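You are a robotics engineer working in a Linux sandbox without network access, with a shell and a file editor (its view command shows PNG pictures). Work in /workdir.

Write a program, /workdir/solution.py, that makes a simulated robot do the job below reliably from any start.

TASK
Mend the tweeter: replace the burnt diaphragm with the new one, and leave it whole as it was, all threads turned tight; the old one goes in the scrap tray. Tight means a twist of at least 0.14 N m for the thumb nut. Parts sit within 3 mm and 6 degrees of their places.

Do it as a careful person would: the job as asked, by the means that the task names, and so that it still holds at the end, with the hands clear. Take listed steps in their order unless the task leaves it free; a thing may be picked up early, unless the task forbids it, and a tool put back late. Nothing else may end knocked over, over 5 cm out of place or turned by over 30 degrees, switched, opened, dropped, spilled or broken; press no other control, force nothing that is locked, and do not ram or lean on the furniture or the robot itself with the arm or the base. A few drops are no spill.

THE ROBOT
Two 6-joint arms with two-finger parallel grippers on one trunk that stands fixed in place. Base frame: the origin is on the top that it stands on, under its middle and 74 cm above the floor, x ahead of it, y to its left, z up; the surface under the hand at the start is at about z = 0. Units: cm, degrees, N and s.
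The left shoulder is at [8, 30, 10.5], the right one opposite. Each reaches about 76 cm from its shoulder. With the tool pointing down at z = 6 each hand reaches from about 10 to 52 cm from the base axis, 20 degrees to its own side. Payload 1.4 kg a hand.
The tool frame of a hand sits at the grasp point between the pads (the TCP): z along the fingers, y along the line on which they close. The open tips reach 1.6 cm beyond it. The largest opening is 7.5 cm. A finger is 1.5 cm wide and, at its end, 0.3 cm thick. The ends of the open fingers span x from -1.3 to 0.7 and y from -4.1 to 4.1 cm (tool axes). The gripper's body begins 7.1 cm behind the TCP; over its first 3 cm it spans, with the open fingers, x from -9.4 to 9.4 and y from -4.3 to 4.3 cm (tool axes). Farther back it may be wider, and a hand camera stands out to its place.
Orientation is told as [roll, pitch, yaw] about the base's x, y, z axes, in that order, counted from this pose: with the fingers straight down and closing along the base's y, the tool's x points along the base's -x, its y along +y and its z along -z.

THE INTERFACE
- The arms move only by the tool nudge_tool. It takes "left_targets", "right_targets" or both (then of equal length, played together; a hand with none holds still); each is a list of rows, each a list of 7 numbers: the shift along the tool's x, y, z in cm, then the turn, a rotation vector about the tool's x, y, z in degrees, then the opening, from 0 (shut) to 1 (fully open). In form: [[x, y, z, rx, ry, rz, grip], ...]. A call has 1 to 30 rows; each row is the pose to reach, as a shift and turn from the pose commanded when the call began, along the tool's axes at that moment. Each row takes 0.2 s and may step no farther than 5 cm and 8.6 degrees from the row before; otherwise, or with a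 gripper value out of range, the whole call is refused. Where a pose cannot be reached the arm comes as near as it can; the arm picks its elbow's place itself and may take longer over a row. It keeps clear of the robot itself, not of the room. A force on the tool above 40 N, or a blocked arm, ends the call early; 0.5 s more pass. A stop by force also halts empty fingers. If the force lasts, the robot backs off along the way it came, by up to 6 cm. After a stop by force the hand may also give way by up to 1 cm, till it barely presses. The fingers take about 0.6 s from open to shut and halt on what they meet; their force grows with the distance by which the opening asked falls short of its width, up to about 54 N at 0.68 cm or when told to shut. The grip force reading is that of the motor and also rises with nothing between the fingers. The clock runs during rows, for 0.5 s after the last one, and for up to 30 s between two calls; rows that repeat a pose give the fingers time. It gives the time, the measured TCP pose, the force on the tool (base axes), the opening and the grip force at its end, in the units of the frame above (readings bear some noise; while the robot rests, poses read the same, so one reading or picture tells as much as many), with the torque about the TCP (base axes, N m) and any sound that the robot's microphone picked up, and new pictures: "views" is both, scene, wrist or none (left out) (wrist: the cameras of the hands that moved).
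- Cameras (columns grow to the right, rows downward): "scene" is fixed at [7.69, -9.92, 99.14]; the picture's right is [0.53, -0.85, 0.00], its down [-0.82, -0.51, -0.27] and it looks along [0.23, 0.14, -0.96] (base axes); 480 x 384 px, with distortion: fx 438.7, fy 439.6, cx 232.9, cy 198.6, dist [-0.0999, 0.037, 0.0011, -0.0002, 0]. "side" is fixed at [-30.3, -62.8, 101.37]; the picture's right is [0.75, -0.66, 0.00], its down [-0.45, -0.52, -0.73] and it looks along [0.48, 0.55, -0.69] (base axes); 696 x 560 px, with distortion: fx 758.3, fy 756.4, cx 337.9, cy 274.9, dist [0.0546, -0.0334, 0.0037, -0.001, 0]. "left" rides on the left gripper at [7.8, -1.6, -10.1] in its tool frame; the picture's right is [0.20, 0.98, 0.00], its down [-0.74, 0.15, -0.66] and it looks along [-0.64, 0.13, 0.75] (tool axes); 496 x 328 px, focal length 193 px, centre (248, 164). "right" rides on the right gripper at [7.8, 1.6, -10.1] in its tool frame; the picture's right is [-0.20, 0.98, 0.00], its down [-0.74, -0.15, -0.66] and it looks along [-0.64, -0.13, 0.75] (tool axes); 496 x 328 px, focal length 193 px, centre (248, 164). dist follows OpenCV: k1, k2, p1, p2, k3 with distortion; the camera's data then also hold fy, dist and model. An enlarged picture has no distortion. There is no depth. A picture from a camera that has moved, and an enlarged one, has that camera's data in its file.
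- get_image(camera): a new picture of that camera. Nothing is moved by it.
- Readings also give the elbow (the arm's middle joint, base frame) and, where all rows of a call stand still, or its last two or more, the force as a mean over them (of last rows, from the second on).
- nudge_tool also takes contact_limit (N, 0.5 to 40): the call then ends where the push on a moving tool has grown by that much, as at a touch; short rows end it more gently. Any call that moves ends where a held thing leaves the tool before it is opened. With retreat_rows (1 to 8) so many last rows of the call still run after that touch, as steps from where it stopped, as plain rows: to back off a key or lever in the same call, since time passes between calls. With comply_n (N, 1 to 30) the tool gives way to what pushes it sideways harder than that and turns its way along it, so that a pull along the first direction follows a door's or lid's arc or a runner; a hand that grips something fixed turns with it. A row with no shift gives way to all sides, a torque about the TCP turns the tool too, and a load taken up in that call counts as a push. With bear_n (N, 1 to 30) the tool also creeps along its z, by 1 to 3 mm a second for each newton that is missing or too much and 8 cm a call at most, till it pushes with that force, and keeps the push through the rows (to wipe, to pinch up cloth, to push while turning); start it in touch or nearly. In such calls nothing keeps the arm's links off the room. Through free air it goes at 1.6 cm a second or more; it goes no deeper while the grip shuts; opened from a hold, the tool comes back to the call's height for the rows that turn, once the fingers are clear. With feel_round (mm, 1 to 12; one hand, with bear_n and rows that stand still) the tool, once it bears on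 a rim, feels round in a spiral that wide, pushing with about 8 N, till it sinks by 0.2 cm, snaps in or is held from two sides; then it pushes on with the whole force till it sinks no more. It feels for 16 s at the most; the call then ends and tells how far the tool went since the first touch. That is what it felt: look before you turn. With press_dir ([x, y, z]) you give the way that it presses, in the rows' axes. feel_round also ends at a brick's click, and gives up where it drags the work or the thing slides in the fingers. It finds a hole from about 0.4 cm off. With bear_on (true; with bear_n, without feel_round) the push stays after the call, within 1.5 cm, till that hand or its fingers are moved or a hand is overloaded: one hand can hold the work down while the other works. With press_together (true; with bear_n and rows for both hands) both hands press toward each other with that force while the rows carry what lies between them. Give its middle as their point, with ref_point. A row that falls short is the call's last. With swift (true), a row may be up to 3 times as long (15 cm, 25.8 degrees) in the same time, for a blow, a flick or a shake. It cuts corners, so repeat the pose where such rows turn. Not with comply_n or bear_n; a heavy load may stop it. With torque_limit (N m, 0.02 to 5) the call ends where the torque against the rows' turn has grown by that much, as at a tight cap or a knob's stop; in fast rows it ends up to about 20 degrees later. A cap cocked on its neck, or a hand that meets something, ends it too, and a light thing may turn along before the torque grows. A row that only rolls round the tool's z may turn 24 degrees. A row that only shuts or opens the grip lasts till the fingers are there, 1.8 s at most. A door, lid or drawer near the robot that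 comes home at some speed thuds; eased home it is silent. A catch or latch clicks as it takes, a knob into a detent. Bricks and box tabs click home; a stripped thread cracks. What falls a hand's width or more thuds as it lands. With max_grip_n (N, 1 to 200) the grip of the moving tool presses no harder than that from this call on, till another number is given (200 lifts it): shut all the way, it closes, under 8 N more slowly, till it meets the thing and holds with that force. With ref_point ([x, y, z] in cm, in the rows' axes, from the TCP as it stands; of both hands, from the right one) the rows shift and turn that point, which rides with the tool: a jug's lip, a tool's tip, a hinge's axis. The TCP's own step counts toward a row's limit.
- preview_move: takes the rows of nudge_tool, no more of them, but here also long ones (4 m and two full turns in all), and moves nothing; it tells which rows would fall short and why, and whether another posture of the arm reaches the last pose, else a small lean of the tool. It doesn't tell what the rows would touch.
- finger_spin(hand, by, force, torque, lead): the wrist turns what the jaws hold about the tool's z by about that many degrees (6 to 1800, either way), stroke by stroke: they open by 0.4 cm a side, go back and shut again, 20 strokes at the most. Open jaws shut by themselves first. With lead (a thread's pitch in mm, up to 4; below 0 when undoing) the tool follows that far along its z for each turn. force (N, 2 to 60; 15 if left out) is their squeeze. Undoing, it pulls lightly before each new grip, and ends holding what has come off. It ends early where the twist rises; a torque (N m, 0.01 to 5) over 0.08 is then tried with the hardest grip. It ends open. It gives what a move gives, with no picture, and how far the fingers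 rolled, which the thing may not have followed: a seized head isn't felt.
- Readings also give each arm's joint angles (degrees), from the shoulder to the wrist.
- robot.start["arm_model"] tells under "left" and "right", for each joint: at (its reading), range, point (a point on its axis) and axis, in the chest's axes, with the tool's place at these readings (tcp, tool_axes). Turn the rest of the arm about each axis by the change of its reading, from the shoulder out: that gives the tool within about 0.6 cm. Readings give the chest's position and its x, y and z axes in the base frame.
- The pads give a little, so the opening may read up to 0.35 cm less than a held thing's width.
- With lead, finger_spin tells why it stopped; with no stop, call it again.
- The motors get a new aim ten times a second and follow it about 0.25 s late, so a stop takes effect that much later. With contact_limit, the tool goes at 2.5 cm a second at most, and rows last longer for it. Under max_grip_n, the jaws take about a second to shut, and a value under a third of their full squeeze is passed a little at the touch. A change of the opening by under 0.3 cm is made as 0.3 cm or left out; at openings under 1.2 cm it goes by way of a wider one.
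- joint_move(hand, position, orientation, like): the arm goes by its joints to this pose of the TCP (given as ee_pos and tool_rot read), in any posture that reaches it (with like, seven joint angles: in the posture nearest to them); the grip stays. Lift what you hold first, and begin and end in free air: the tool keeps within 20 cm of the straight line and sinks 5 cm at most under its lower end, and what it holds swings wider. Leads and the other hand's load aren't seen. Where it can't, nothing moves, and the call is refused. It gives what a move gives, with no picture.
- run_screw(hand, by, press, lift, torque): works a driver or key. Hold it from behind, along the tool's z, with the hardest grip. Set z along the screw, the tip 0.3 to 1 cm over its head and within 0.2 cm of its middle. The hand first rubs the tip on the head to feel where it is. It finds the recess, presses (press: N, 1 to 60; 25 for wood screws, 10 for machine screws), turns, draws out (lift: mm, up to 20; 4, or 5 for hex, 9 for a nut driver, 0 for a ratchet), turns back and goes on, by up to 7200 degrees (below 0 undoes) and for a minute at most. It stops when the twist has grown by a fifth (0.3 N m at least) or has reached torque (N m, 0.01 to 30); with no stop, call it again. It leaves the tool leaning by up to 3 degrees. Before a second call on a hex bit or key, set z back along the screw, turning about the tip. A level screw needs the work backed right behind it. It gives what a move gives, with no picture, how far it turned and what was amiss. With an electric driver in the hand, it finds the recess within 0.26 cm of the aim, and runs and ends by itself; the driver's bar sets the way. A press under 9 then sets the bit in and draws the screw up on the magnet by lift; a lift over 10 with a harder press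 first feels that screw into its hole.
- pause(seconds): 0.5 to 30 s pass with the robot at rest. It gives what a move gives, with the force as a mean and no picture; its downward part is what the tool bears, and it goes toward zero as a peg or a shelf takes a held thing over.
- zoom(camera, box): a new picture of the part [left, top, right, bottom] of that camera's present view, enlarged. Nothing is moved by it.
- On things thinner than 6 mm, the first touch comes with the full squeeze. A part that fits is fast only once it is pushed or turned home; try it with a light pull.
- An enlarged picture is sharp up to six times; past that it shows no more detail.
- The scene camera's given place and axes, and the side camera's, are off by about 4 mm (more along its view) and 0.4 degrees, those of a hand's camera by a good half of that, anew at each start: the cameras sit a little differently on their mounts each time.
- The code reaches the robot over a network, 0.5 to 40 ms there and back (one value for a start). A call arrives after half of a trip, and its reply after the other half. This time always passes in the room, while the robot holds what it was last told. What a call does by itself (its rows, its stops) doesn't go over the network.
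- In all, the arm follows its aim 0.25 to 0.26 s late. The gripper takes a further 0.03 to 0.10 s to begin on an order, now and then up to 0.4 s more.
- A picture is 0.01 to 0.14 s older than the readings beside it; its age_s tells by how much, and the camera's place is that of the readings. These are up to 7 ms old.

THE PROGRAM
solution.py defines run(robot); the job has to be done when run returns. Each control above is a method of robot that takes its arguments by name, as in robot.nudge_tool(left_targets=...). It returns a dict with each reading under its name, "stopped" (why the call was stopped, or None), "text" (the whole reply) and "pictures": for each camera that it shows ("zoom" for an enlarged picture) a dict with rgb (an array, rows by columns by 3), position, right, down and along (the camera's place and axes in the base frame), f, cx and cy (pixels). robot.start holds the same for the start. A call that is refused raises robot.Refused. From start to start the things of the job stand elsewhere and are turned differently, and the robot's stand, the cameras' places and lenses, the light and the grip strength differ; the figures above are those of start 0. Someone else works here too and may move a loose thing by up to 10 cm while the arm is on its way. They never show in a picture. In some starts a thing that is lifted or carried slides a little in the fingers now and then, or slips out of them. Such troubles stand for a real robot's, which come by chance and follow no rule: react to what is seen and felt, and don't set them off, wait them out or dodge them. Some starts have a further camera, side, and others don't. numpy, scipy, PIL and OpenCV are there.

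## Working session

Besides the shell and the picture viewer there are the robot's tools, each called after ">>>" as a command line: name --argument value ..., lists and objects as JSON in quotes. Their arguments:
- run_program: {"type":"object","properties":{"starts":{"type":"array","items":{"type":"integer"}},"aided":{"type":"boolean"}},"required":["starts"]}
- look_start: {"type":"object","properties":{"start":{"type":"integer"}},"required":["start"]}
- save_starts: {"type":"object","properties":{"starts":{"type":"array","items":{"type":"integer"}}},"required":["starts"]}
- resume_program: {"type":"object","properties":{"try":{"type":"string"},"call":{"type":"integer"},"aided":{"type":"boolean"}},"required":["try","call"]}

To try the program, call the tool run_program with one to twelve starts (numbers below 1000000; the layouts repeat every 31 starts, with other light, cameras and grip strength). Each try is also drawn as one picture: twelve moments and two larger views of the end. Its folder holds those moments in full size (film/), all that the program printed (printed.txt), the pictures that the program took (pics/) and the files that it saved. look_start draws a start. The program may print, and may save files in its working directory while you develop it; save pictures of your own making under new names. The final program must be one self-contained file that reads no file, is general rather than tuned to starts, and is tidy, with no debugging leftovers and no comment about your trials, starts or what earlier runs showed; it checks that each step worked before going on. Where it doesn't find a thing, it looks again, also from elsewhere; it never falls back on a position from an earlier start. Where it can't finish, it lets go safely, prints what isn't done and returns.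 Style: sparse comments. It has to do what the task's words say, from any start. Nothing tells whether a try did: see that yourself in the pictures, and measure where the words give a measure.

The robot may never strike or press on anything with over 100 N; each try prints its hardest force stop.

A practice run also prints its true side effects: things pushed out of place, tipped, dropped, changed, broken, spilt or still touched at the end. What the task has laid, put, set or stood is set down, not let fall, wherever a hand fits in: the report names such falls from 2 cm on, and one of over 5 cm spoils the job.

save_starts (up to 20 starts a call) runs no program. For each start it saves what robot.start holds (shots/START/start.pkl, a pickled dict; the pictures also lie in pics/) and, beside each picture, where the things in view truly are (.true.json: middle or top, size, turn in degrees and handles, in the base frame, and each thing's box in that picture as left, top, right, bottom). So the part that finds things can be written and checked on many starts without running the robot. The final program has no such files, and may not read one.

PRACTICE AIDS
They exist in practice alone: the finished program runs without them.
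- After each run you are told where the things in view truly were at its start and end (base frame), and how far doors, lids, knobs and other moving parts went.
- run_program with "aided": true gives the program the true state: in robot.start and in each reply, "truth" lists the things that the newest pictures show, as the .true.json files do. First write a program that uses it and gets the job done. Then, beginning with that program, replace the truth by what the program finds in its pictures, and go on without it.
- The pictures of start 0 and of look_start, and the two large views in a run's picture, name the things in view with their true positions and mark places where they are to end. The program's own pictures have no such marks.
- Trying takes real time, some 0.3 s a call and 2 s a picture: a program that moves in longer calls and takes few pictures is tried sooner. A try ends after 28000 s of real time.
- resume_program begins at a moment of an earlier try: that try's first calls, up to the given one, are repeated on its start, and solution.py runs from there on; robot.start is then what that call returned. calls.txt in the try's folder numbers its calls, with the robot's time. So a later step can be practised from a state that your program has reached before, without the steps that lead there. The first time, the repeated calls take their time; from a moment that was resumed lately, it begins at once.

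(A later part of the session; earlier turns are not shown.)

View /workdir/runs/047_start326/film.png

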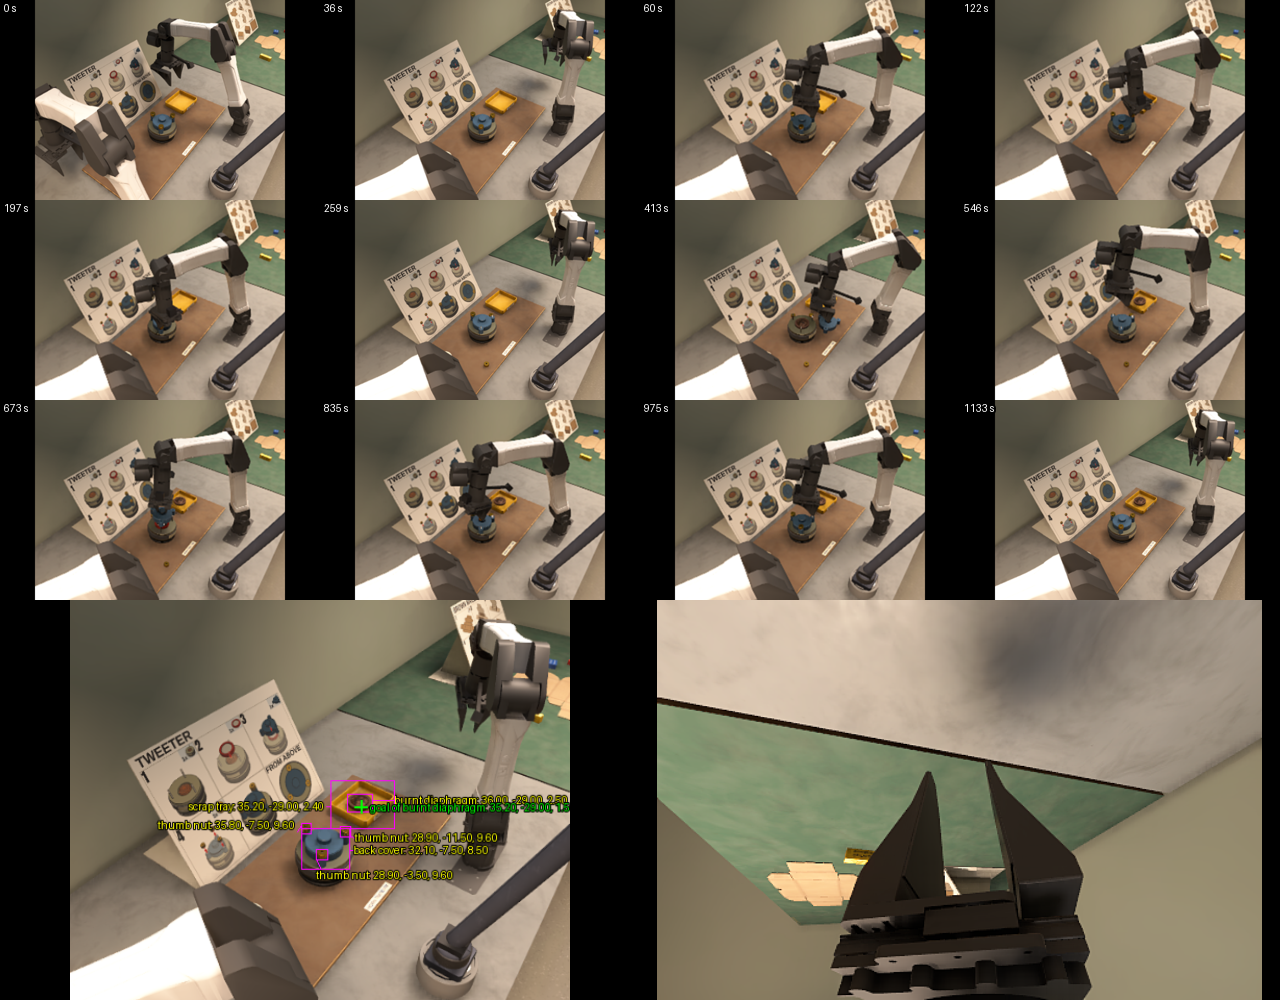

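```bash
cd /workdir && awk '$2>505 && $2<680' runs/047_start326/calls.txt | awk '{printf "%s:%s%s ", $1, int($2), substr($4,1,1)}' | fold -w 200; echo; ls runs/047_start326/pics/*.png | sed 's/.*\///' | tr '\n' ' ' | cut -c1-3500
```

```text
294:505n 295:507n 296:507z 297:510z 298:512n 299:514n 300:514z 301:516n 302:516z 303:517n 304:520n 305:520z 306:523z 307:525n 308:530n 309:530z 310:532n 311:532z 312:534z 313:537n 314:541n 315:541z 31
6:543n 317:543z 318:545z 319:548n 320:549n 321:549z 322:551n 323:551z 324:552n 325:555n 326:555z 327:557z 328:560n 329:565n 330:565z 331:567n 332:567z 333:569z 334:571n 335:575n 336:575z 337:578n 338:
578z 339:580z 340:583n 341:584n 342:584z 343:586n 344:586z 345:587n 346:590n 347:590z 348:592z 349:595n 350:599n 351:599z 352:602n 353:602z 354:604z 355:606n 356:610n 357:610z 358:612n 359:612z 360:61
5z 361:617n 362:619n 363:619z 364:621n 365:621z 366:622n 367:625n 368:625z 369:627z 370:629n 371:634n 372:634z 373:636n 374:636z 375:637n 376:638n 377:639n 378:639z 379:640n 380:642n 381:642z 382:646n
 383:646g 384:646z 385:648n 386:650n 387:652n 388:654n 389:656n 390:657n 391:657z 392:660n 393:661n 394:661z 395:663n 396:663z 397:664n 398:665n 399:665z 400:667n 401:668n 402:668z 403:671n 404:671z 4
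05:671z 406:672n 407:672z 408:672z 409:673n 410:674n 411:674z 412:674z 413:675n 414:675n 415:677n 416:677z 417:677z 418:678n 419:679n 
000_left.png 000_right.png 000_scene.png 000_side.png 001_zoom.png 002_zoom.png 003_zoom.png 004_zoom.png 008_scene.png 009_side.png 010_zoom.png 011_scene.png 012_side.png 016_zoom.png 017_zoom.png 018_left.png 024_zoom.png 025_zoom.png 026_right.png 029_scene.png 030_side.png 031_scene.png 032_scene.png 033_side.png 035_zoom.png 036_zoom.png 044_zoom.png 048_zoom.png 050_zoom.png 087_zoom.png 090_right.png 091_zoom.png 099_zoom.png 103_zoom.png 106_zoom.png 108_zoom.png 142_zoom.png 149_scene.png 150_zoom.png 151_side.png 152_zoom.png 154_zoom.png 155_zoom.png 161_zoom.png 164_zoom.png 166_zoom.png 200_zoom.png 203_right.png 204_zoom.png 210_zoom.png 213_zoom.png 215_zoom.png 220_zoom.png 224_zoom.png 226_right.png 227_zoom.png 234_zoom.png 238_zoom.png 240_zoom.png 243_zoom.png 246_zoom.png 248_right.png 249_zoom.png 257_zoom.png 260_zoom.png 262_zoom.png 266_zoom.png 269_zoom.png 271_zoom.png 272_zoom.png 275_zoom.png 276_zoom.png 281_zoom.png 282_zoom.png 286_zoom.png 287_zoom.png 289_zoom.png 290_zoom.png 293_zoom.png 294_zoom.png 297_zoom.png 299_zoom.png 301_zoom.png 304_zoom.png 307_zoom.png 308_zoom.png 310_zoom.png 311_zoom.png 317_zoom.png 318_zoom.png 323_zoom.png 324_zoom.png 329_zoom.png 330_zoom.png 333_zoom.png 334_zoom.png 337_zoom.png 338_zoom.png 341_zoom.png 344_zoom.png 347_zoom.png 348_zoom.png 351_zoom.png 353_zoom.png 354_zoom.png 357_zoom.png 359_zoom.png 360_zoom.png 364_zoom.png 366_zoom.png 369_zoom.png 370_zoom.png 373_zoom.png 375_zoom.png 376_zoom.png 380_zoom.png 382_zoom.png 383_zoom.png 386_zoom.png 388_zoom.png 391_zoom.png 392_zoom.png 395_zoom.png 397_zoom.png 398_zoom.png 402_zoom.png 404_zoom.png 405_zoom.png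 408_zoom.png 410_zoom.png 413_zoom.png 414_zoom.png 417_zoom.png 419_zoom.png 424_zoom.png 427_zoom.png 429_right.png 430_zoom.png 437_zoom.png 440_zoom.png 442_zoom.png 445_zoom.png 448_zoom.png 450_zoom.png 451_zoom.png 454_zoom.png 455_zoom.png 458_zoom.png 459_zoom.png 463_zoom.png 464_zoom.png 469_zoom.png 470_zoom.png 473_zoom.png 474_zoom.png 477_zoom.png 479_zoom.png 482_zoom.png 485_zoom.png 487_zoom.png 488_zoom.png 490_zoom.png 491_zoom.png 493_zoom.png 494_zoom.png 501_zoom.png 502_zoom.png 505_zoom.png 506_zoom.png 510_zoom.png 511_zoom.png 514_zoom.png 515_zoom.png 517_zoom.png 518_zoom.png 521_zoom.png 522_zoom.png 525_zoom.png 528_zoom.png 558_zoom.png 559_zoom.png 562_zoom.png 564_zoom.png 566_zoom.png 569_zoom.png 572_zoom.png 573_zoom.png 575_zoom.png 576_zoom.png 582_zoom.png 583_zoom.png 590_zoom.png 591_zoom.png 593_zoom.png 594_zoom.png 597_zoom.png 598_zoom.png 601_zoom.png 604_zoom.png 634_zoom.png 635_zoom.png 638_zoom.png 640_zoom.png 643_zoom.png 646_zoom.png 648_zoom.png 649_zoom.png 651_zoom.png 652_zoom.png 658_zoom.png 659_zoom.png 668_zoom.png 669_zoom.png 671_zoom.png 672_zoom.png 675_zoom.png 676_zoom.png 679_zoom.png 682_zoom.png 713_zoom.png 714_zoom.png 718_zoom.png 721_zoom.png 727_zoom.png 728_zoom.png 731_zoom.png 734_zoom.png 740_zoom.png 741_zoom.png 744_zoom.png 747_zoom.png 753_zoom.png 754_zoom.png 757_scene.png 758_side.png 759_side.png 
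```

```bash
cd /workdir && cp -r src src_v5 && ./mk.sh && grep -n "#DEV" src/f_bench.py | cut -c1-170 | head -30
```

```text
71:        log('travel', arm.side, len(path), goal[:3, 3], max(T[2, 3] for T in path))  #DEV
136:                    log('R patches', material, [(round(float(f[0]), 2), f[1]) for f in found if f[2] is eye][-6:], snap(view, 'survey', material))  #DEV
149:            log('R tweeter', share, T[:3, 3], heading_of(T), snap(view, 'tweeter', point))  #DEV
173:        log('R board', self.far_edge - self.tweeter[0, 3], self.bare.sum() * CELL ** 2, snap(view, 'board', self.tweeter)); cv2.imwrite('bare.png', np.uint8(self.bare
185:        log('R bare', (covered & near).sum(), (shown & near).sum(), near.sum(), snap(view, 'bare', point, radius, self.bare))  #DEV
197:        log('R tray', share, T[:3, 3], heading_of(T), snap(view, 'tray', T))  #DEV
236:            log('R find', part.name, share, apply(T, part.pivot), tilt_of(T), snap(view, 'find', part.name, point))  #DEV
264:        log('R sight', arm.side, share, between(arm.pose, true), snap(view, 'tw', T, shape))  #DEV
293:        log('R exam', part.name, share, between(T @ pose(part.pivot), seen @ pose(part.pivot)), snap(view, 'ex', part.name, T))  #DEV
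298:            log('R flipped', tilt_of(seen))  #DEV
310:            log('R inhand', part.name, share, between(T @ pose(part.pivot), seen @ pose(part.pivot)), snap(view, 'held', part.name, arm.mount, part.held))  #DEV
```

>>> run_program --starts '[326,322,328,325,320,318,332,333,334,335]'

```text
start 326: the program ran to its end; ended at 757 s after 484 calls; force stops 0; side effects: none; picture: runs/048_start326/film.png
truly, at the start (base frame, cm): new diaphragm middle [39.8, 14.2, 2.2], turned 14.0 degrees; back cover middle [32.0, -7.5, 8.5], turned -90.0 degrees; thumb nut middle [28.9, -11.5, 9.6], turned -90.0 degrees; thumb nut middle [35.8, -7.5, 9.6], turned -90.0 degrees; thumb nut middle [28.9, -3.5, 9.6], turned -90.0 degrees; scrap tray top [35.2, -29.0, 1.5], turned -93.0 degrees; scrap tray middle [35.2, -29.0, 2.4], turned -93.0 degrees; tweeter magnet middle [31.2, -7.5, 5.6], turned -90.0 degrees; tweeter leaflet middle [56.5, -9.0, 13.3], turned -90.0 degrees; brown job board middle [30.7, -7.5, 1.0], turned -90.0 degrees
truly, at the end (base frame, cm): new diaphragm middle [31.2, -7.4, 7.1], turned 21.0 degrees; back cover middle [32.1, -7.5, 8.5], turned -90.0 degrees; thumb nut middle [33.0, -18.7, 1.8], turned -140.0 degrees; thumb nut middle [40.4, -13.7, 1.8], turned -97.0 degrees; thumb nut middle [21.8, -1.4, 1.8], turned 138.0 degrees; burnt diaphragm middle [35.8, -29.0, 2.5], turned -86.0 degrees; scrap tray top [35.2, -29.0, 1.5], turned -93.0 degrees; scrap tray middle [35.2, -29.0, 2.4], turned -93.0 degrees
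the fingers missed the thumb nut 2
the back cover is not in its seat
the back cover is not where it was
the back cover is not where it was
the back cover is not where it was
the back cover is not in its seat
the back cover is not where it was
the back cover is not where it was
the back cover is not where it was
the back cover is not where it was
the back cover is not where it was
the back cover is not where it was
the back cover is not where it was
Not done: the back cover is not in place; the thumb nut 1 is not tight; the thumb nut 2 is not tight; the thumb nut 3 is not tight

start 322: the program ran to its end; ended at 976 s after 591 calls; force stops 0; side effects: none; picture: runs/048_start322/film.png
truly, at the start (base frame, cm): new diaphragm middle [41.1, 25.9, 2.1], turned 41.0 degrees; back cover middle [32.0, 7.5, 8.5], turned -90.0 degrees; thumb nut middle [28.9, 3.5, 9.6], turned -90.0 degrees; thumb nut middle [35.8, 7.5, 9.6], turned -90.0 degrees; thumb nut middle [28.9, 11.5, 9.6], turned -90.0 degrees; scrap tray top [35.2, -14.0, 1.5], turned -93.0 degrees; scrap tray middle [35.2, -14.0, 2.4], turned -93.0 degrees; tweeter magnet middle [31.2, 7.5, 5.6], turned -90.0 degrees; tweeter leaflet middle [56.9, 10.3, 13.3], turned -90.0 degrees; brown job board middle [30.7, 7.5, 1.0], turned -90.0 degrees
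truly, at the end (base frame, cm): back cover middle [32.1, 7.5, 8.5], turned -91.0 degrees; thumb nut middle [28.9, 3.6, 9.6], turned -173.0 degrees; thumb nut middle [35.8, 7.5, 9.6], turned 127.0 degrees; thumb nut middle [29.0, 11.6, 9.6], turned -155.0 degrees; burnt diaphragm middle [35.9, -14.1, 2.5], turned -89.0 degrees; scrap tray top [35.2, -14.0, 1.5], turned -93.0 degrees; valve carton middle [16.2, -85.8, 1.2], turned -10.0 degrees
the back cover slipped out of the fingers
The tweeter is mended.

start 328: the program ran to its end; ended at 907 s after 558 calls; force stops 0; side effects: none; picture: runs/048_start328/film.png
truly, at the start (base frame, cm): new diaphragm middle [31.5, 38.2, 2.1], turned 12.0 degrees; back cover middle [32.0, 12.5, 8.5], turned -90.0 degrees; thumb nut middle [28.9, 8.5, 9.6], turned -90.0 degrees; thumb nut middle [35.8, 12.5, 9.6], turned -90.0 degrees; thumb nut middle [28.9, 16.5, 9.6], turned -90.0 degrees; scrap tray top [35.2, -9.0, 1.5], turned -93.0 degrees; tweeter magnet middle [31.2, 12.5, 5.6], turned -90.0 degrees; brown job board middle [30.7, 12.5, 1.0], turned -90.0 degrees; scrap tray middle [35.2, -9.0, 2.4], turned -93.0 degrees; tweeter leaflet middle [56.9, 10.0, 13.3], turned -89.0 degrees
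truly, at the end (base frame, cm): back cover middle [32.0, 12.5, 8.5], turned -90.0 degrees; thumb nut middle [28.9, 8.5, 9.6], turned 165.0 degrees; thumb nut middle [35.8, 12.5, 9.6], turned -148.0 degrees; thumb nut middle [28.9, 16.5, 9.6], turned -147.0 degrees; burnt diaphragm middle [35.9, -9.2, 2.5], turned -122.0 degrees; scrap tray top [35.2, -9.0, 1.5], turned -93.0 degrees; valve carton middle [16.2, -80.8, 1.2], turned -10.0 degrees; brown mailer left inner wall middle [4.7, -90.7, 0.2], turned to -0.0 degrees (shut 90.0, open 0.0); brown mailer left wall top middle [4.7, -93.8, 0.2], turned to -0.0 degrees (shut 90.0, open 0.0); brown mailer left back ear middle [12.6, -98.1, 0.2], turned to 0.0 degrees (shut 90.0, open 0.0)
truly, parts that move: brown mailer left inner wall turns from 90 (shut) to 0 (open) degrees: -0 at the start, -0 to -0 on the way, -0 at the end; brown mailer left lid wing turns from 90 (shut) to 0 (open) degrees: 0 at the start, 0 to 0 on the way, 0 at the end; brown mailer left back ear turns from 90 (shut) to 0 (open) degrees: 0 at the start, 0 to 0 on the way, 0 at the end; brown mailer left wall top turns from 90 (shut) to 0 (open) degrees: -0 at the start, -0 to -0 on the way, -0 at the end
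The tweeter is mended.

start 325: the program ran to its end; ended at 1153 s after 731 calls; force stops 0; side effects: none; picture: runs/048_start325/film.png
truly, at the start (base frame, cm): new diaphragm middle [24.3, 13.2, 2.1], turned 179.0 degrees; back cover middle [37.0, 7.5, 8.5], turned -90.0 degrees; thumb nut middle [33.9, 3.5, 9.6], turned -90.0 degrees; thumb nut middle [40.8, 7.5, 9.6], turned -90.0 degrees; thumb nut middle [33.9, 11.5, 9.6], turned -90.0 degrees; scrap tray top [40.2, -14.0, 1.5], turned -93.0 degrees; scrap tray middle [40.2, -14.0, 2.4], turned -93.0 degrees; tweeter magnet middle [36.2, 7.5, 5.6], turned -90.0 degrees; brown job board middle [35.7, 7.5, 1.0], turned -90.0 degrees; tweeter leaflet middle [61.3, 5.2, 13.3], turned -90.0 degrees
truly, at the end (base frame, cm): back cover middle [37.0, 7.5, 8.5], turned -90.0 degrees; thumb nut middle [33.9, 3.5, 9.6], turned -133.0 degrees; thumb nut middle [40.8, 7.5, 9.6], turned -141.0 degrees; thumb nut middle [33.9, 11.5, 9.6], turned 100.0 degrees; burnt diaphragm middle [41.9, -14.1, 2.5], turned -58.0 degrees; scrap tray top [40.2, -14.0, 1.5], turned -93.0 degrees; valve carton middle [21.2, -85.8, 1.2], turned -10.0 degrees; brown mailer left inner wall middle [9.7, -95.7, 0.2], turned to -0.0 degrees (shut 90.0, open 0.0)
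truly, parts that move: brown mailer left inner wall turns from 90 (shut) to 0 (open) degrees: -0 at the start, -0 to -0 on the way, -0 at the end
the burnt diaphragm is not where it was
the thumb nut 2 is not where it was
The tweeter is mended.

start 320: the program ran to its end; ended at 1026 s after 617 calls; force stops 0; side effects: none; picture: runs/048_start320/film.png
truly, at the start (base frame, cm): new diaphragm middle [33.4, 5.6, 2.1], turned -32.0 degrees; back cover middle [37.0, -7.5, 8.5], turned -90.0 degrees; thumb nut middle [33.9, -11.5, 9.6], turned -90.0 degrees; thumb nut middle [40.8, -7.5, 9.6], turned -90.0 degrees; thumb nut middle [33.9, -3.5, 9.6], turned -90.0 degrees; scrap tray top [37.1, -20.9, 1.5], turned 4.0 degrees; scrap tray middle [37.1, -20.9, 2.4], turned 4.0 degrees; tweeter magnet middle [36.2, -7.5, 5.6], turned -90.0 degrees; brown job board middle [35.7, -7.5, 1.0], turned -90.0 degrees; tweeter leaflet middle [61.4, -6.8, 13.3], turned -90.0 degrees
truly, at the end (base frame, cm): back cover middle [37.0, -7.5, 8.5], turned -91.0 degrees; thumb nut middle [33.9, -11.5, 9.6], turned -148.0 degrees; thumb nut middle [40.8, -7.5, 9.6], turned -103.0 degrees; thumb nut middle [33.9, -3.5, 9.6], turned -41.0 degrees; burnt diaphragm middle [37.2, -20.8, 2.5], turned -22.0 degrees; scrap tray top [37.1, -20.9, 1.5], turned 4.0 degrees; scrap tray middle [37.1, -20.9, 2.4], turned 4.0 degrees
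no bare place is seen for the back cover
The tweeter is mended.

start 318: the program ran to its end; ended at 957 s after 586 calls; force stops 0; side effects: none; picture: runs/048_start318/film.png
truly, at the start (base frame, cm): new diaphragm middle [27.4, 15.0, 2.1], turned -148.0 degrees; back cover middle [32.0, 2.5, 8.5], turned -90.0 degrees; thumb nut middle [28.9, -1.5, 9.6], turned -90.0 degrees; thumb nut middle [35.8, 2.5, 9.6], turned -90.0 degrees; thumb nut middle [28.9, 6.5, 9.6], turned -90.0 degrees; scrap tray top [35.2, -19.0, 1.5], turned -93.0 degrees; scrap tray middle [35.2, -19.0, 2.4], turned -93.0 degrees; tweeter magnet middle [31.2, 2.5, 5.6], turned -90.0 degrees; brown job board middle [30.7, 2.5, 1.0], turned -90.0 degrees; tweeter leaflet middle [57.0, 3.3, 13.3], turned -90.0 degrees
truly, at the end (base frame, cm): back cover middle [32.1, 2.5, 8.5], turned -90.0 degrees; thumb nut middle [28.9, -1.5, 9.6], turned -95.0 degrees; thumb nut middle [35.8, 2.5, 9.6], turned -162.0 degrees; thumb nut middle [29.0, 6.5, 9.6], turned -163.0 degrees; burnt diaphragm middle [35.8, -18.9, 2.5], turned -70.0 degrees; scrap tray top [35.2, -19.0, 1.5], turned -93.0 degrees; valve carton middle [16.2, -90.8, 1.2], turned -10.0 degrees; scrap tray middle [35.2, -19.0, 2.4], turned -93.0 degrees
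The tweeter is mended.

start 332: the program ran to its end; ended at 982 s after 606 calls; force stops 0; side effects: none; picture: runs/048_start332/film.png
truly, at the start (base frame, cm): new diaphragm middle [19.5, 0.7, 2.1], turned -88.0 degrees; back cover middle [32.0, 7.5, 8.5], turned -90.0 degrees; thumb nut middle [28.9, 3.5, 9.6], turned -90.0 degrees; thumb nut middle [35.8, 7.5, 9.6], turned -90.0 degrees; thumb nut middle [28.9, 11.5, 9.6], turned -90.0 degrees; scrap tray top [35.2, -14.0, 1.5], turned -93.0 degrees; scrap tray middle [35.2, -14.0, 2.4], turned -93.0 degrees; tweeter magnet middle [31.2, 7.5, 5.6], turned -90.0 degrees; brown job board middle [30.7, 7.5, 1.0], turned -90.0 degrees; tweeter leaflet middle [56.0, 7.5, 13.3], turned -90.0 degrees
truly, at the end (base frame, cm): back cover middle [32.1, 7.5, 8.5], turned -90.0 degrees; thumb nut middle [28.9, 3.6, 9.6], turned -177.0 degrees; thumb nut middle [35.8, 7.5, 9.6], turned 146.0 degrees; thumb nut middle [28.9, 11.5, 9.6], turned -157.0 degrees; burnt diaphragm middle [36.5, -13.9, 2.5], turned -66.0 degrees; scrap tray top [35.2, -14.0, 1.5], turned -93.0 degrees; valve carton middle [16.2, -85.8, 1.2], turned -10.0 degrees; brown mailer left inner wall middle [4.7, -95.7, 0.2], turned to -0.0 degrees (shut 90.0, open 0.0)
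truly, parts that move: brown mailer left inner wall turns from 90 (shut) to 0 (open) degrees: -0 at the start, -0 to -0 on the way, -0 at the end
the new diaphragm is not where it was
The tweeter is mended.

start 333: the program ran to its end; ended at 1019 s after 665 calls; force stops 0; side effects: none; picture: runs/048_start333/film.png
truly, at the start (base frame, cm): new diaphragm middle [24.9, 7.3, 2.1], turned -138.0 degrees; back cover middle [37.0, 7.5, 8.5], turned -90.0 degrees; thumb nut middle [33.9, 3.5, 9.6], turned -90.0 degrees; thumb nut middle [40.8, 7.5, 9.6], turned -90.0 degrees; thumb nut middle [33.9, 11.5, 9.6], turned -90.0 degrees; scrap tray top [40.2, -14.0, 1.5], turned -93.0 degrees; scrap tray middle [40.2, -14.0, 2.4], turned -93.0 degrees; tweeter magnet middle [36.2, 7.5, 5.6], turned -90.0 degrees; brown job board middle [35.7, 7.5, 1.0], turned -90.0 degrees; tweeter leaflet middle [61.9, 7.5, 13.3], turned -91.0 degrees
truly, at the end (base frame, cm): back cover middle [37.0, 7.5, 8.5], turned -90.0 degrees; thumb nut middle [33.9, 3.5, 9.6], turned -100.0 degrees; thumb nut middle [40.8, 7.5, 9.6], turned -144.0 degrees; thumb nut middle [33.9, 11.5, 9.6], turned 155.0 degrees; burnt diaphragm middle [40.9, -14.1, 2.5], turned -104.0 degrees; scrap tray top [40.2, -14.0, 1.5], turned -93.0 degrees; valve carton middle [21.2, -85.8, 1.2], turned -10.0 degrees; brown mailer left inner wall middle [9.7, -95.7, 0.2], turned to -0.0 degrees (shut 90.0, open 0.0)
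truly, parts that move: brown mailer left inner wall turns from 90 (shut) to 0 (open) degrees: -0 at the start, -0 to -0 on the way, -0 at the end
the scrap tray is not seen clearly
The tweeter is mended.

start 334: the program ran to its end; ended at 981 s after 612 calls; force stops 0; side effects: none; picture: runs/048_start334/film.png
truly, at the start (base frame, cm): new diaphragm middle [45.7, 22.3, 2.1], turned 175.0 degrees; back cover middle [37.0, 7.5, 8.5], turned -90.0 degrees; thumb nut middle [33.9, 3.5, 9.6], turned -90.0 degrees; thumb nut middle [40.8, 7.5, 9.6], turned -90.0 degrees; thumb nut middle [33.9, 11.5, 9.6], turned -90.0 degrees; scrap tray top [40.2, -14.0, 1.5], turned -93.0 degrees; scrap tray middle [40.2, -14.0, 2.4], turned -93.0 degrees; tweeter magnet middle [36.2, 7.5, 5.6], turned -90.0 degrees; brown job board middle [35.7, 7.5, 1.0], turned -90.0 degrees; tweeter leaflet middle [61.7, 5.0, 13.3], turned -89.0 degrees
truly, at the end (base frame, cm): back cover middle [37.0, 7.6, 8.5], turned -90.0 degrees; thumb nut middle [33.9, 3.5, 9.6], turned 155.0 degrees; thumb nut middle [40.8, 7.5, 9.6], turned -150.0 degrees; thumb nut middle [33.9, 11.5, 9.6], turned -150.0 degrees; burnt diaphragm middle [41.5, -14.5, 2.5], turned -67.0 degrees; scrap tray top [40.2, -14.0, 1.5], turned -93.0 degrees; valve carton middle [21.2, -85.8, 1.2], turned -10.0 degrees; brown mailer left inner wall middle [9.7, -95.7, 0.2], turned to -0.0 degrees (shut 90.0, open 0.0)
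truly, parts that move: brown mailer left inner wall turns from 90 (shut) to 0 (open) degrees: -0 at the start, -0 to -0 on the way, -0 at the end
The tweeter is mended.

start 335: the program ran to its end; ended at 1079 s after 671 calls; force stops 0; side effects: none; picture: runs/048_start335/film.png
truly, at the start (base frame, cm): new diaphragm middle [37.6, 20.9, 2.1], turned -74.0 degrees; back cover middle [37.0, 7.5, 8.5], turned -90.0 degrees; thumb nut middle [33.9, 3.5, 9.6], turned -90.0 degrees; thumb nut middle [40.8, 7.5, 9.6], turned -90.0 degrees; thumb nut middle [33.9, 11.5, 9.6], turned -90.0 degrees; scrap tray top [40.2, -14.0, 1.5], turned -93.0 degrees; scrap tray middle [40.2, -14.0, 2.4], turned -93.0 degrees; tweeter magnet middle [36.2, 7.5, 5.6], turned -90.0 degrees; brown job board middle [35.7, 7.5, 1.0], turned -90.0 degrees; tweeter leaflet middle [62.0, 6.3, 13.3], turned -93.0 degrees
truly, at the end (base frame, cm): back cover middle [37.0, 7.5, 8.5], turned -90.0 degrees; thumb nut middle [33.9, 3.5, 9.6], turned -160.0 degrees; thumb nut middle [40.8, 7.5, 9.6], turned -150.0 degrees; thumb nut middle [33.9, 11.5, 9.6], turned -151.0 degrees; burnt diaphragm middle [40.7, -14.1, 2.5], turned -83.0 degrees; scrap tray top [40.2, -14.0, 1.5], turned -93.0 degrees; valve carton middle [21.2, -85.8, 1.2], turned -10.0 degrees; brown mailer left inner wall middle [9.7, -95.7, 0.2], turned to -0.0 degrees (shut 90.0, open 0.0)
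truly, parts that move: brown mailer left inner wall turns from 90 (shut) to 0 (open) degrees: -0 at the start, -0 to -0 on the way, -0 at the end
the thumb nut 3 is not where it was
the hand is blocked
the thumb nut 3 is not where it was
The tweeter is mended.
```

```bash
cd /workdir; cat sh.sh; grep -n "R exam back\|R find back\|checkpoint" runs/048_start326/log.txt | cut -c1-150 | sed -n 1,70p
```

```text
#!/bin/bash
# compact log of a resumed run: sh.sh 029_153 [pattern-from]
grep -v "patches\|pause\|checkpoint" runs/${1/_/_start}/log.txt | sed 's/[a-z]*_mean force.*//; s/nudge_ //; s/[0-9]*>\[[^]]*\]//; s/, .press_dir[^}]*//; s/ Tz [-0-9.]*//; s/ q [-0-9.]* [-0-9.]*//; s/  */ /g' | sed -n "/${2:-R plan}/,\$p" | cut -c1-${3:-170}
32:[27 37s] R checkpoint s 27
40:[33 43s] R checkpoint s 33
109:[83 161s] R checkpoint s 83
161:[121 254s] R checkpoint s 121
167:[125 261s] R checkpoint s 125
201:[150 302s] R checkpoint s 150
265:[197 403s] R checkpoint s 197
294:[218 430s] R exam back cover 0.98 [ 0.07  0.05 -0.05  0.12  0.78  0.31] s051_ex
296:[219 431s] R checkpoint s 219
326:[241 463s] R checkpoint s 241
387:[290 519s] R checkpoint s 290
392:[293 526s] R exam back cover 0.98 [ 0.09 -0.15 -0.07  0.05  0.32 -0.21] s083_ex
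394:[295 528s] R exam back cover 0.98 [-0.04  0.02  0.01 -0.16  0.76  0.03] s084_ex
396:[297 529s] R exam back cover 0.97 [-0.07  0.04  0.01 -0.13  0.8   0.13] s085_ex
433:[329 550s] R exam back cover 0.31 [-0.93 -0.72  0.58  5.48 -5.27  2.92] s098_ex
437:[331 553s] R checkpoint s 331
440:[333 555s] R find back cover 0.98 [30.85 -7.77  8.87] 0.42 s099_find
441:[334 555s] R exam back cover 0.98 [ 0.    0.   -0.    0.09  0.33  0.02] s100_ex
443:[335 558s] R checkpoint s 335
448:[338 562s] R exam back cover 0.98 [-0.08 -0.1  -0.04  0.23  0.31 -0.19] s101_ex
450:[340 564s] R exam back cover 0.29 [-1.17 -0.6   0.6   4.95 -5.53  2.24] s102_ex
454:[342 567s] R checkpoint s 342
457:[344 570s] R find back cover 0.96 [30.9  -7.78  8.94] 0.66 s103_find
458:[345 570s] R exam back cover 0.92 [-0.   -0.    0.01  0.1   0.15  0.02] s104_ex
460:[346 573s] R checkpoint s 346
465:[349 580s] R exam back cover 0.16 [ 0.56 -1.9   0.67  1.86  2.07 -2.38] s105_ex
468:[350 581s] R checkpoint s 350
471:[352 583s] R find back cover 0.92 [30.78 -7.79  8.81] 0.59 s106_find
472:[353 583s] R exam back cover 0.87 [-0.01  0.   -0.01 -0.07 -0.22 -0.04] s107_ex
474:[354 587s] R checkpoint s 354
479:[357 593s] R exam back cover 0.19 [-2.04  0.37  0.93 -0.62 -1.3  -1.18] s108_ex
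482:[358 594s] R checkpoint s 358
485:[360 597s] R find back cover 0.99 [30.82 -7.74  8.87] 0.63 s109_find
486:[361 597s] R exam back cover 0.97 [ 0.01 -0.01  0.   -0.05  0.34 -0.02] s110_ex
488:[362 600s] R checkpoint s 362
493:[365 604s] R exam back cover 0.99 [-0.15  0.02 -0.05  0.19  0.22  0.01] s111_ex
495:[367 606s] R exam back cover 0.96 [-0.13 -0.    0.02 -0.07  0.62 -0.08] s112_ex
497:[369 607s] R exam back cover 0.29 [-1.13 -0.67  0.42  4.73 -8.21  1.51] s113_ex
516:[382 626s] R exam back cover 0.95 [ 0.07  0.01 -0.03  0.11  0.83  0.03] s117_ex
518:[383 627s] R checkpoint s 383
523:[386 632s] R exam back cover 0.97 [ 0.04 -0.05 -0.04  0.15  0.38 -0.11] s118_ex
525:[388 634s] R exam back cover 0.96 [-0.09  0.01  0.01  0.1   0.93  0.01] s119_ex
527:[390 635s] R exam back cover 0.96 [-0.07  0.12  0.02 -0.08  0.97  0.14] s120_ex
559:[417 653s] R exam back cover 0.38 [-0.38 -0.78  0.5   6.74  1.52  2.26] s133_ex
563:[419 655s] R checkpoint s 419
566:[421 657s] R find back cover 0.97 [30.93 -7.78  8.83] 0.60 s134_find
567:[422 657s] R exam back cover 0.98 [-0.   -0.01  0.01 -0.07  0.26 -0.02] s135_ex
569:[423 660s] R checkpoint s 423
574:[426 665s] R exam back cover 0.99 [-0.14 -0.08 -0.02  0.23  0.05 -0.18] s136_ex
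576:[428 666s] R exam back cover 0.35 [-0.45 -0.67  0.56  5.35  2.97  3.71] s137_ex
580:[430 669s] R checkpoint s 430
583:[432 672s] R find back cover 0.94 [30.96 -7.78  8.94] 0.65 s138_find
584:[433 672s] R exam back cover 0.91 [-0.01  0.01  0.01  0.07  0.17  0.02] s139_ex
586:[434 675s] R checkpoint s 434
591:[437 683s] R exam back cover 0.17 [ 0.54 -1.89  0.61  1.92  2.15 -2.67] s140_ex
594:[438 684s] R checkpoint s 438
597:[440 686s] R find back cover 0.92 [30.85 -7.84  8.78] 0.68 s141_find
598:[441 686s] R exam back cover 0.82 [-0.01  0.01 -0.   -0.15 -0.14  0.02] s142_ex
600:[442 689s] R checkpoint s 442
605:[445 696s] R exam back cover 0.17 [-2.12  0.36  0.85  0.06 -2.2  -0.81] s143_ex
608:[446 696s] R checkpoint s 446
611:[448 699s] R find back cover 0.97 [30.88 -7.79  8.86] 0.50 s144_find
612:[449 699s] R exam back cover 0.98 [ 0.   -0.01  0.01 -0.02  0.18 -0.  ] s145_ex
614:[450 702s] R checkpoint s 450
619:[453 706s] R exam back cover 0.99 [-0.07 -0.08 -0.03  0.27  0.07 -0.23] s146_ex
621:[455 708s] R exam back cover 0.42 [-0.34 -0.68  0.57  4.33  4.76  5.11] s147_ex
625:[457 711s] R checkpoint s 457
628:[459 714s] R find back cover 0.94 [30.95 -7.81  8.96] 0.61 s148_find
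629:[460 714s] R exam back cover 0.91 [-0.   -0.   -0.    0.09  0.22  0.  ] s149_ex
631:[461 717s] R checkpoint s 461
```

```bash
cd /workdir && python pk.py 3 400 048_326:98,99,101,102,105,108
```

```text
(no output)
```

View /workdir/v/a.jpg

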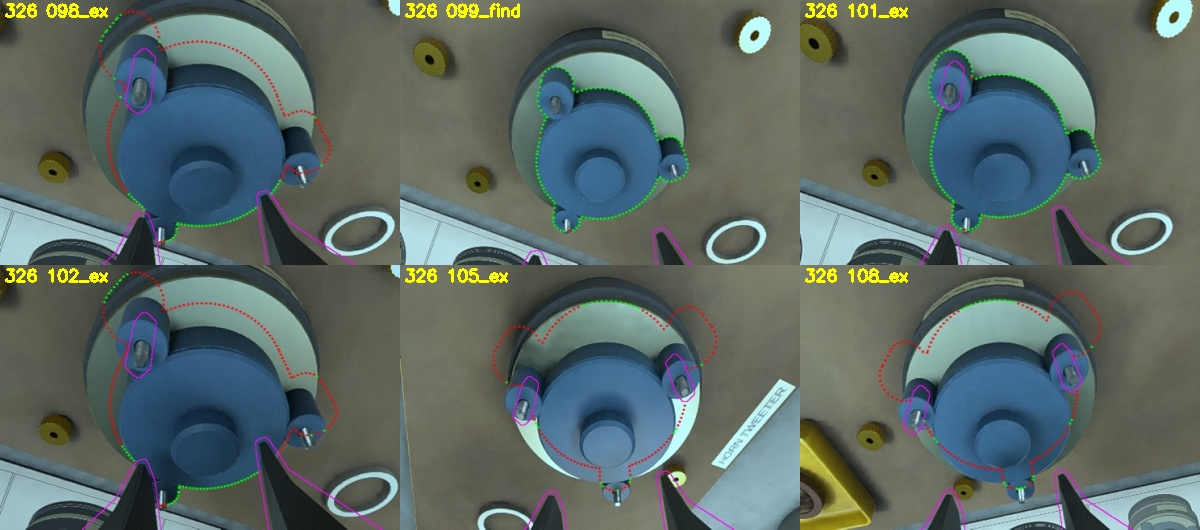

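```bash
cd /workdir && cat off.py | head -40; ls runs/048_start326/s098*; for s in 325 333 335 320 326 332; do echo "== $s"; grep -n "R trouble\|TROUBLE\|Trouble" runs/048_start$s/log.txt | cut -c1-140 | head -5; done; grep -n "DEV" src/h_job.py | cut -c1-150
```

```text
import glob,sys
exec(''.join(open('src/'+f+'.py').read() for f in 'a_geo dev b_vis c_arm d_move e_parts f_bench g_hands h_job'.split()))
def load(fn):
    d,data=pickle.load(open(fn,'rb')); v=View.__new__(View); v.__dict__.update(d); v.last=None
    v.image=cv2.GaussianBlur(v.rgb.astype(np.float32),(0,0),0.9); return v,data
def draw(v):
    im=v.rgb[:,:,::-1].copy(); im[(cv2.morphologyEx(v.hidden,cv2.MORPH_GRADIENT,np.ones((2,2)))>0)]=(255,0,255)
    L=v.last
    if L:
        for p,g in zip(L['uv'],L['good']): cv2.circle(im,tuple(int(x) for x in np.clip(p,-1e4,1e4)*16),14,(0,255,0) if g else (0,0,255),-1,cv2.LINE_AA,4)
    return im
def sheet(ims,cols=3,fn='v/m.png',scale=1):
    h,w=ims[0].shape[:2]; ims=[cv2.resize(i,(int(w*scale),int(h*scale)),interpolation=cv2.INTER_AREA) for i in ims]
    while len(ims)%cols: ims.append(ims[0]*0)
    cv2.imwrite(fn,np.vstack([np.hstack(ims[i:i+cols]) for i in range(0,len(ims),cols)]))
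runs/048_start326/s098_ex.jpg
runs/048_start326/s098_ex.pkl
== 325
342:[257 460s] R TROUBLE the burnt diaphragm is not where it was
647:[493 786s] R TROUBLE the thumb nut 2 is not where it was
== 333
320:[236 430s] R TROUBLE the scrap tray is not seen clearly
== 335
627:[480 766s] R TROUBLE the thumb nut 3 is not where it was
696:[528 850s] R TROUBLE the hand is blocked
708:[535 870s] R TROUBLE the thumb nut 3 is not where it was
== 320
301:[218 428s] R TROUBLE no bare place is seen for the back cover
== 326
158:[119 252s] R TROUBLE the fingers missed the thumb nut 2
434:[329 550s] R TROUBLE the back cover is not in its seat
451:[340 564s] R TROUBLE the back cover is not where it was
466:[349 580s] R TROUBLE the back cover is not where it was
480:[357 593s] R TROUBLE the back cover is not where it was
== 332
300:[221 422s] R TROUBLE the new diaphragm is not where it was
28:        log('R sweep', nut.name, best[0], best[1] - ahead, best[2] - ahead)  #DEV
65:            log('R stroke', nut.name, stroke, arm.pose[2, 3] - path[-1][2, 3], arm.gap)  #DEV
93:            log('R screw', nut.name, running, yaw_of(arm.pose) - high, arm.value('ft_torque')[2], arm.gap, nut.pose[2, 3], (stopped or '')[:60])  #
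244:        log('R TROUBLE', trouble)  #DEV
251:    job = restore(robot, BLOB) if 'BLOB' in globals() else Job(Counted(robot))  #DEV
252:    dev_start(job)  #DEV
257:        dev_step(job)  #DEV
```

```bash
cd /workdir && f(){ sed -n "$2,$3p" runs/048_start$1/log.txt | grep -v "pause\|checkpoint" | sed 's/nudge_ //; s/[0-9]*>\[[^]]*\]//; s/, .press_dir[^}]*//; s/ Tz [-0-9.]*//; s/ q [-0-9.]* [-0-9.]*//; s/  */ /g' | grep "${5:-.}" | cut -c1-$4; }; echo 325; f 325 335 365 150 "R "; f 325 640 680 150 "R "; echo 333; f 333 295 345 130 "R "; echo 335; f 335 620 720 150 "R "; echo 320; f 320 280 315 120 "R "; echo 326; f 326 150 160 200
```

```text
325
[253 456s] R down burnt diaphragm [ 0.26 -0.23 0.35 -0.83 -0.77 0.13]
[254 458s] R down burnt diaphragm [ 0.39 -0.19 0.33 -0.83 -1. 0.3 ]
[257 460s] R exam burnt diaphragm 0.26 [-1.65 0.05 -0.37 4.07 -0.8 0.1 ] s054_ex
[257 460s] R TROUBLE the burnt diaphragm is not where it was
[263 477s] R find burnt diaphragm 1.00 [ 41.68 -14.43 2.78] 0.53 s055_find
[264 477s] R exam burnt diaphragm 1.00 [-0. 0.01 0.02 0.06 0.22 -0. ] s056_ex
[265 477s] R tray 0.95 [ 39.75 -14.25 1.1 ] 87.00 s057_tray
[490 778s] R plan thumb nut 2 left 10 -7.50
[493 786s] R exam thumb nut 2 0.00 [ 2.33 -2.36 0. -0. 0. 0. ] s119_ex
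[493 786s] R TROUBLE the thumb nut 2 is not where it was
[497 790s] R find thumb nut 2 0.12 [39.67 12.78 2.11] 57.26 s120_find
[501 798s] R patches 1 [(0.16, array([35.25, 16.5 , 1.94])), (0.15, array([32.25, 12.25, 7.54]))] s121_survey
[501 798s] R patches 1 [(0.16, array([35.25, 16.5 , 1.94])), (0.15, array([32.25, 12.25, 7.54])), (0.25, array([35.5 , 16.5 , 1.94])), (0.23, array([3
[503 798s] R patches 1 [(0.19, array([36.25, 16.5 , 1.94]))] s123_survey
[503 798s] R patches 1 [(0.19, array([36.25, 16.5 , 1.94])), (0.09, array([36.25, 16.5 , 1.94]))] s124_survey
[505 803s] R find thumb nut 2 1.00 [35.78 16.49 1.96] 1.61 s125_find
[506 803s] R exam thumb nut 2 0.99 [-0.02 -0.02 0.04 -0.08 0.09 0.02] s126_ex
[507 805s] R plan thumb nut 2 left 25 -60.00
[510 812s] R exam thumb nut 2 0.90 [ 0.04 -0.08 -0.1 -2.86 -1.15 -0.17] s127_ex
[513 814s] R exam thumb nut 2 0.85 [-0.01 0.13 0.07 0.72 -0.12 -0.19] s128_ex
[515 816s] R exam thumb nut 2 0.91 [-0.02 -0.02 -0.03 0.53 -0.62 -0.1 ] s129_ex
[515 816s] R took thumb nut 2 [-0.04 -0.01 0.01 -0.11 0.35 0.01]
[518 818s] R inhand thumb nut 2 0.89 [ 0. -0.11 -0.03 -0.06 1.14 0. ] s130_held
333
[219 414s] R sight left 0.92 [ 0.02 0.14 -0.03 0.29 -0.11 -0.36] s047_tw
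[221 415s] R sight left 0.89 [-0.01 0.01 -0.01 0.27 -0.02 -0.01] s048_tw
[225 418s] R sight left 0.86 [ 0.02 0.03 -0.01 -0.04 0.09 -0.06] s049_tw
[225 418s] R took burnt diaphragm [-0.06 0.04 -0.05 -0.17 -0.26 0.03]
[228 421s] R inhand burnt diaphragm 0.89 [-0.1 -0. 0.04 0.49 0.25 0.01] s050_held
[230 425s] R tray 0.97 [ 42.35 -14.55 1.1 ] 87.60 s051_tray
[232 427s] R tray 0.99 [ 41.15 -14.55 1.1 ] 87.60 s052_tray
[234 428s] R tray 0.97 [ 42.15 -15.05 1.1 ] 83.60 s053_tray
[236 430s] R tray 0.99 [ 41.35 -14.55 1.1 ] 87.60 s054_tray
[236 430s] R TROUBLE the scrap tray is not seen clearly
[238 432s] R spot burnt diaphragm [ -6.91 -21. 1.7 ] 0.00 6.86 0
[240 435s] R bare 0 421 421 s055_bare
[241 435s] R inhand burnt diaphragm 0.98 [ 0. 0. -0. 0.08 -0.08 0. ] s056_held
[244 439s] R down burnt diaphragm [-0.01 -0.05 0.38 -0.08 -0.05 -0.29]
[245 442s] R down burnt diaphragm [-0.01 -0.04 0.33 -0.17 -0.1 -0.29]
[248 444s] R exam burnt diaphragm 0.91 [-0.03 -0.04 0.18 -0.52 0.17 0.01] s057_ex
[249 445s] R plan burnt diaphragm right 10 0.00
335
[477 757s] R plan thumb nut 3 left 10 0.00
[480 766s] R exam thumb nut 3 0.00 [ 0.92 -3.16 -0. -0. -0. 0. ] s128_ex
[480 766s] R TROUBLE the thumb nut 3 is not where it was
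[485 780s] R find thumb nut 3 0.24 [31.06 2.64 2.1 ] 51.86 s129_find
[488 786s] R patches 1 [(0.28, array([27.5 , 6. , 1.94])), (0.26, array([41. , -7.25, 1.94])), (0.2, array([43.5 , -7. , 1.94])), (0.08, array([46. , 
[488 786s] R patches 1 [(0.28, array([27.5 , 6. , 1.94])), (0.26, array([41. , -7.25, 1.94])), (0.2, array([43.5 , -7. , 1.94])), (0.08, array([46. , 
[490 786s] R patches 1 [(0.28, array([36.25, -8.75, 1.94])), (0.27, array([27. , 5.25, 1.94])), (0.14, array([ 44.25, -21. , 1.94]))] s132_survey
[490 786s] R patches 1 [(0.28, array([36.25, -8.75, 1.94])), (0.27, array([27. , 5.25, 1.94])), (0.14, array([ 44.25, -21. , 1.94])), (0.23, array([36
[492 792s] R find thumb nut 3 0.49 [36.8 -8.14 2.26] 58.25 s134_find
[495 803s] R find thumb nut 3 0.81 [26.95 4.79 1.94] 57.44 s135_find
[496 803s] R exam thumb nut 3 0.76 [-0.01 0.01 0.01 0.05 -0.1 0.12] s136_ex
[497 805s] R plan thumb nut 3 left -10 -45.00
[500 810s] R exam thumb nut 3 0.66 [-0.2 0.12 0.07 1.02 -2.34 2.69] s137_ex
[502 812s] R exam thumb nut 3 0.60 [ 0.03 0.2 0.29 -1.51 1.91 -2.88] s138_ex
[505 813s] R exam thumb nut 3 0.66 [-0.02 -0.03 -0.03 0.09 0.35 -0.58] s139_ex
[505 813s] R took thumb nut 3 [ 0.05 -0.01 0.01 0.13 -0.09 -0.13]
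[508 816s] R inhand thumb nut 3 0.66 [ 0.05 0. -0. 1.01 0.98 -1.6 ] s140_held
[508 816s] R spot thumb nut 3 [-9.81 6.31 1.49] 37.04 6.00 15
[510 824s] R bare 0 42 241 s141_bare
[511 824s] R inhand thumb nut 3 0.62 [ 0.01 -0.01 0.07 -0.32 -0.32 -0.31] s142_held
[513 828s] R down thumb nut 3 [-0.06 -0.14 -0.13 -0.12 0.39 0.34]
[514 830s] R down thumb nut 3 [-0.09 -0.19 -0.16 -0.29 0.64 0.4 ]
[519 839s] R find thumb nut 3 0.55 [25.85 12.73 2.11] 133.95 s143_find
[520 839s] R exam thumb nut 3 0.69 [-0.01 0.11 0.19 -1.35 0.44 -0.71] s144_ex
[521 841s] R plan thumb nut 3 left -20 -52.50
[524 845s] R exam thumb nut 3 0.74 [ 0.06 -0.53 -1.52 2.73 -2.38 3.79] s145_ex
[527 848s] R exam thumb nut 3 0.62 [-0.07 -0.04 0.3 -0.13 -3.92 3.97] s146_ex
[528 850s] R TROUBLE the hand is blocked
[530 852s] R plan thumb nut 3 right 10 37.50
[535 870s] R exam thumb nut 3 0.46 [ 0.03 1.14 0.64 1.46 -0.8 1.41] s147_ex
[535 870s] R TROUBLE the thumb nut 3 is not where it was
[541 887s] R find thumb nut 3 0.96 [25.84 12.71 2.04] 1.68 s148_find
[542 887s] R exam thumb nut 3 0.94 [-0.01 -0.01 0.02 0.5 0.59 -0.03] s149_ex
320
[208 414s] R inhand back cover 0.92 [ 0.02 -0.02 -0.08 0.87 0.59 0.3 ] s046_held
[208 414s] R spot back cover [ -7.58 -24.92 1.2 ] 0.00 6.85 4
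[210 419s] R bare 17 452 1541 s047_bare
[210 419s] R spot back cover [ -7.58 -26.17 1.2 ] 0.00 6.85 0
[212 421s] R bare 83 500 1541 s048_bare
[212 421s] R spot back cover [ 7.42 -24.92 1.2 ] 0.00 6.86 0
[214 424s] R bare 228 522 1541 s049_bare
[214 424s] R spot back cover [ 8.67 -24.92 1.2 ] 0.00 6.86 0
[216 425s] R bare 44 491 1541 s050_bare
[216 425s] R spot back cover [ -3.83 -26.17 1.2 ] 0.00 6.85 0
[218 428s] R bare 47 463 1541 s051_bare
[218 428s] R TROUBLE no bare place is seen for the back cover
[220 431s] R spot back cover [ -3.83 -26.17 1.2 ] 0.00 6.85 0
[222 433s] R bare 35 479 1541 s052_bare
[222 433s] R spot back cover [-10.08 20.08 1.2 ] 0.00 6.41 16
[225 444s] R bare 0 555 1541 s053_bare
[226 444s] R inhand back cover 1.00 [-0.03 0.01 0.01 0.08 0.03 0.07] s054_held
326
[114 241s] . r {'swift': True, 'max_grip_n': 30} p [28.78 -2.86 11.65] [ -0.5 -11.8 162.3] F [0.4, -0.7, -7.2] gap 1.79 31.60 
[114 241s] R stroke thumb nut 2 8 0.06 1.79
[115 244s] . r {'swift': True} p [28.5 -2.86 11.62] [ 3.4 -8.9 -62. ] F [0.8, 0.1, -0.5] gap 3.20 0.10 
[116 245s] . r {'contact_limit': 18} p [28.4 -2.78 11.76] [ 0.7 -7.8 -61.3] F [-0.8, -1.5, -0.5] gap 3.20 0.00 
[117 249s] . r {'swift': True, 'max_grip_n': 30} p [29. -2.92 12.2 ] [ -2.2 -10.5 162.7] F [-1.8, -1.2, -2.5] gap 1.79 30.70 
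[117 249s] R stroke thumb nut 2 9 0.54 1.79
[118 251s] . r p [28.98 -2.85 12.85] [ -2.4 -10.5 163.1] F [-0.6, -0.6, -0.7] gap 0.00 2.30 stopped in row 1 (right hand): the held thing left the tool; the commanded pose is now the measured one stop
[119 252s] . r p [28.98 -2.85 12.85] [ -2.4 -10.5 163.1] F [0.0, 0.1, -0.3] gap 3.20 0.10 left_mean force: [0.1, 0.17, -0.04] | right_mean force: [0.02, -0.2, -0.11]
[119 252s] R TROUBLE the fingers missed the thumb nut 2
[120 253s] . r p [28.97 -2.84 15.31] [ -2.5 -10.4 163.2] F [0.6, -0.4, 0.9] gap 3.20 0.10 
```

```bash
cd /workdir && python pk.py 4 320 048_325:54,56,119,125 048_333:51,52,53,54 048_335:135,138,140,143,145,146,147,148 048_320:47,49,50,52
```

```text
(no output)
```

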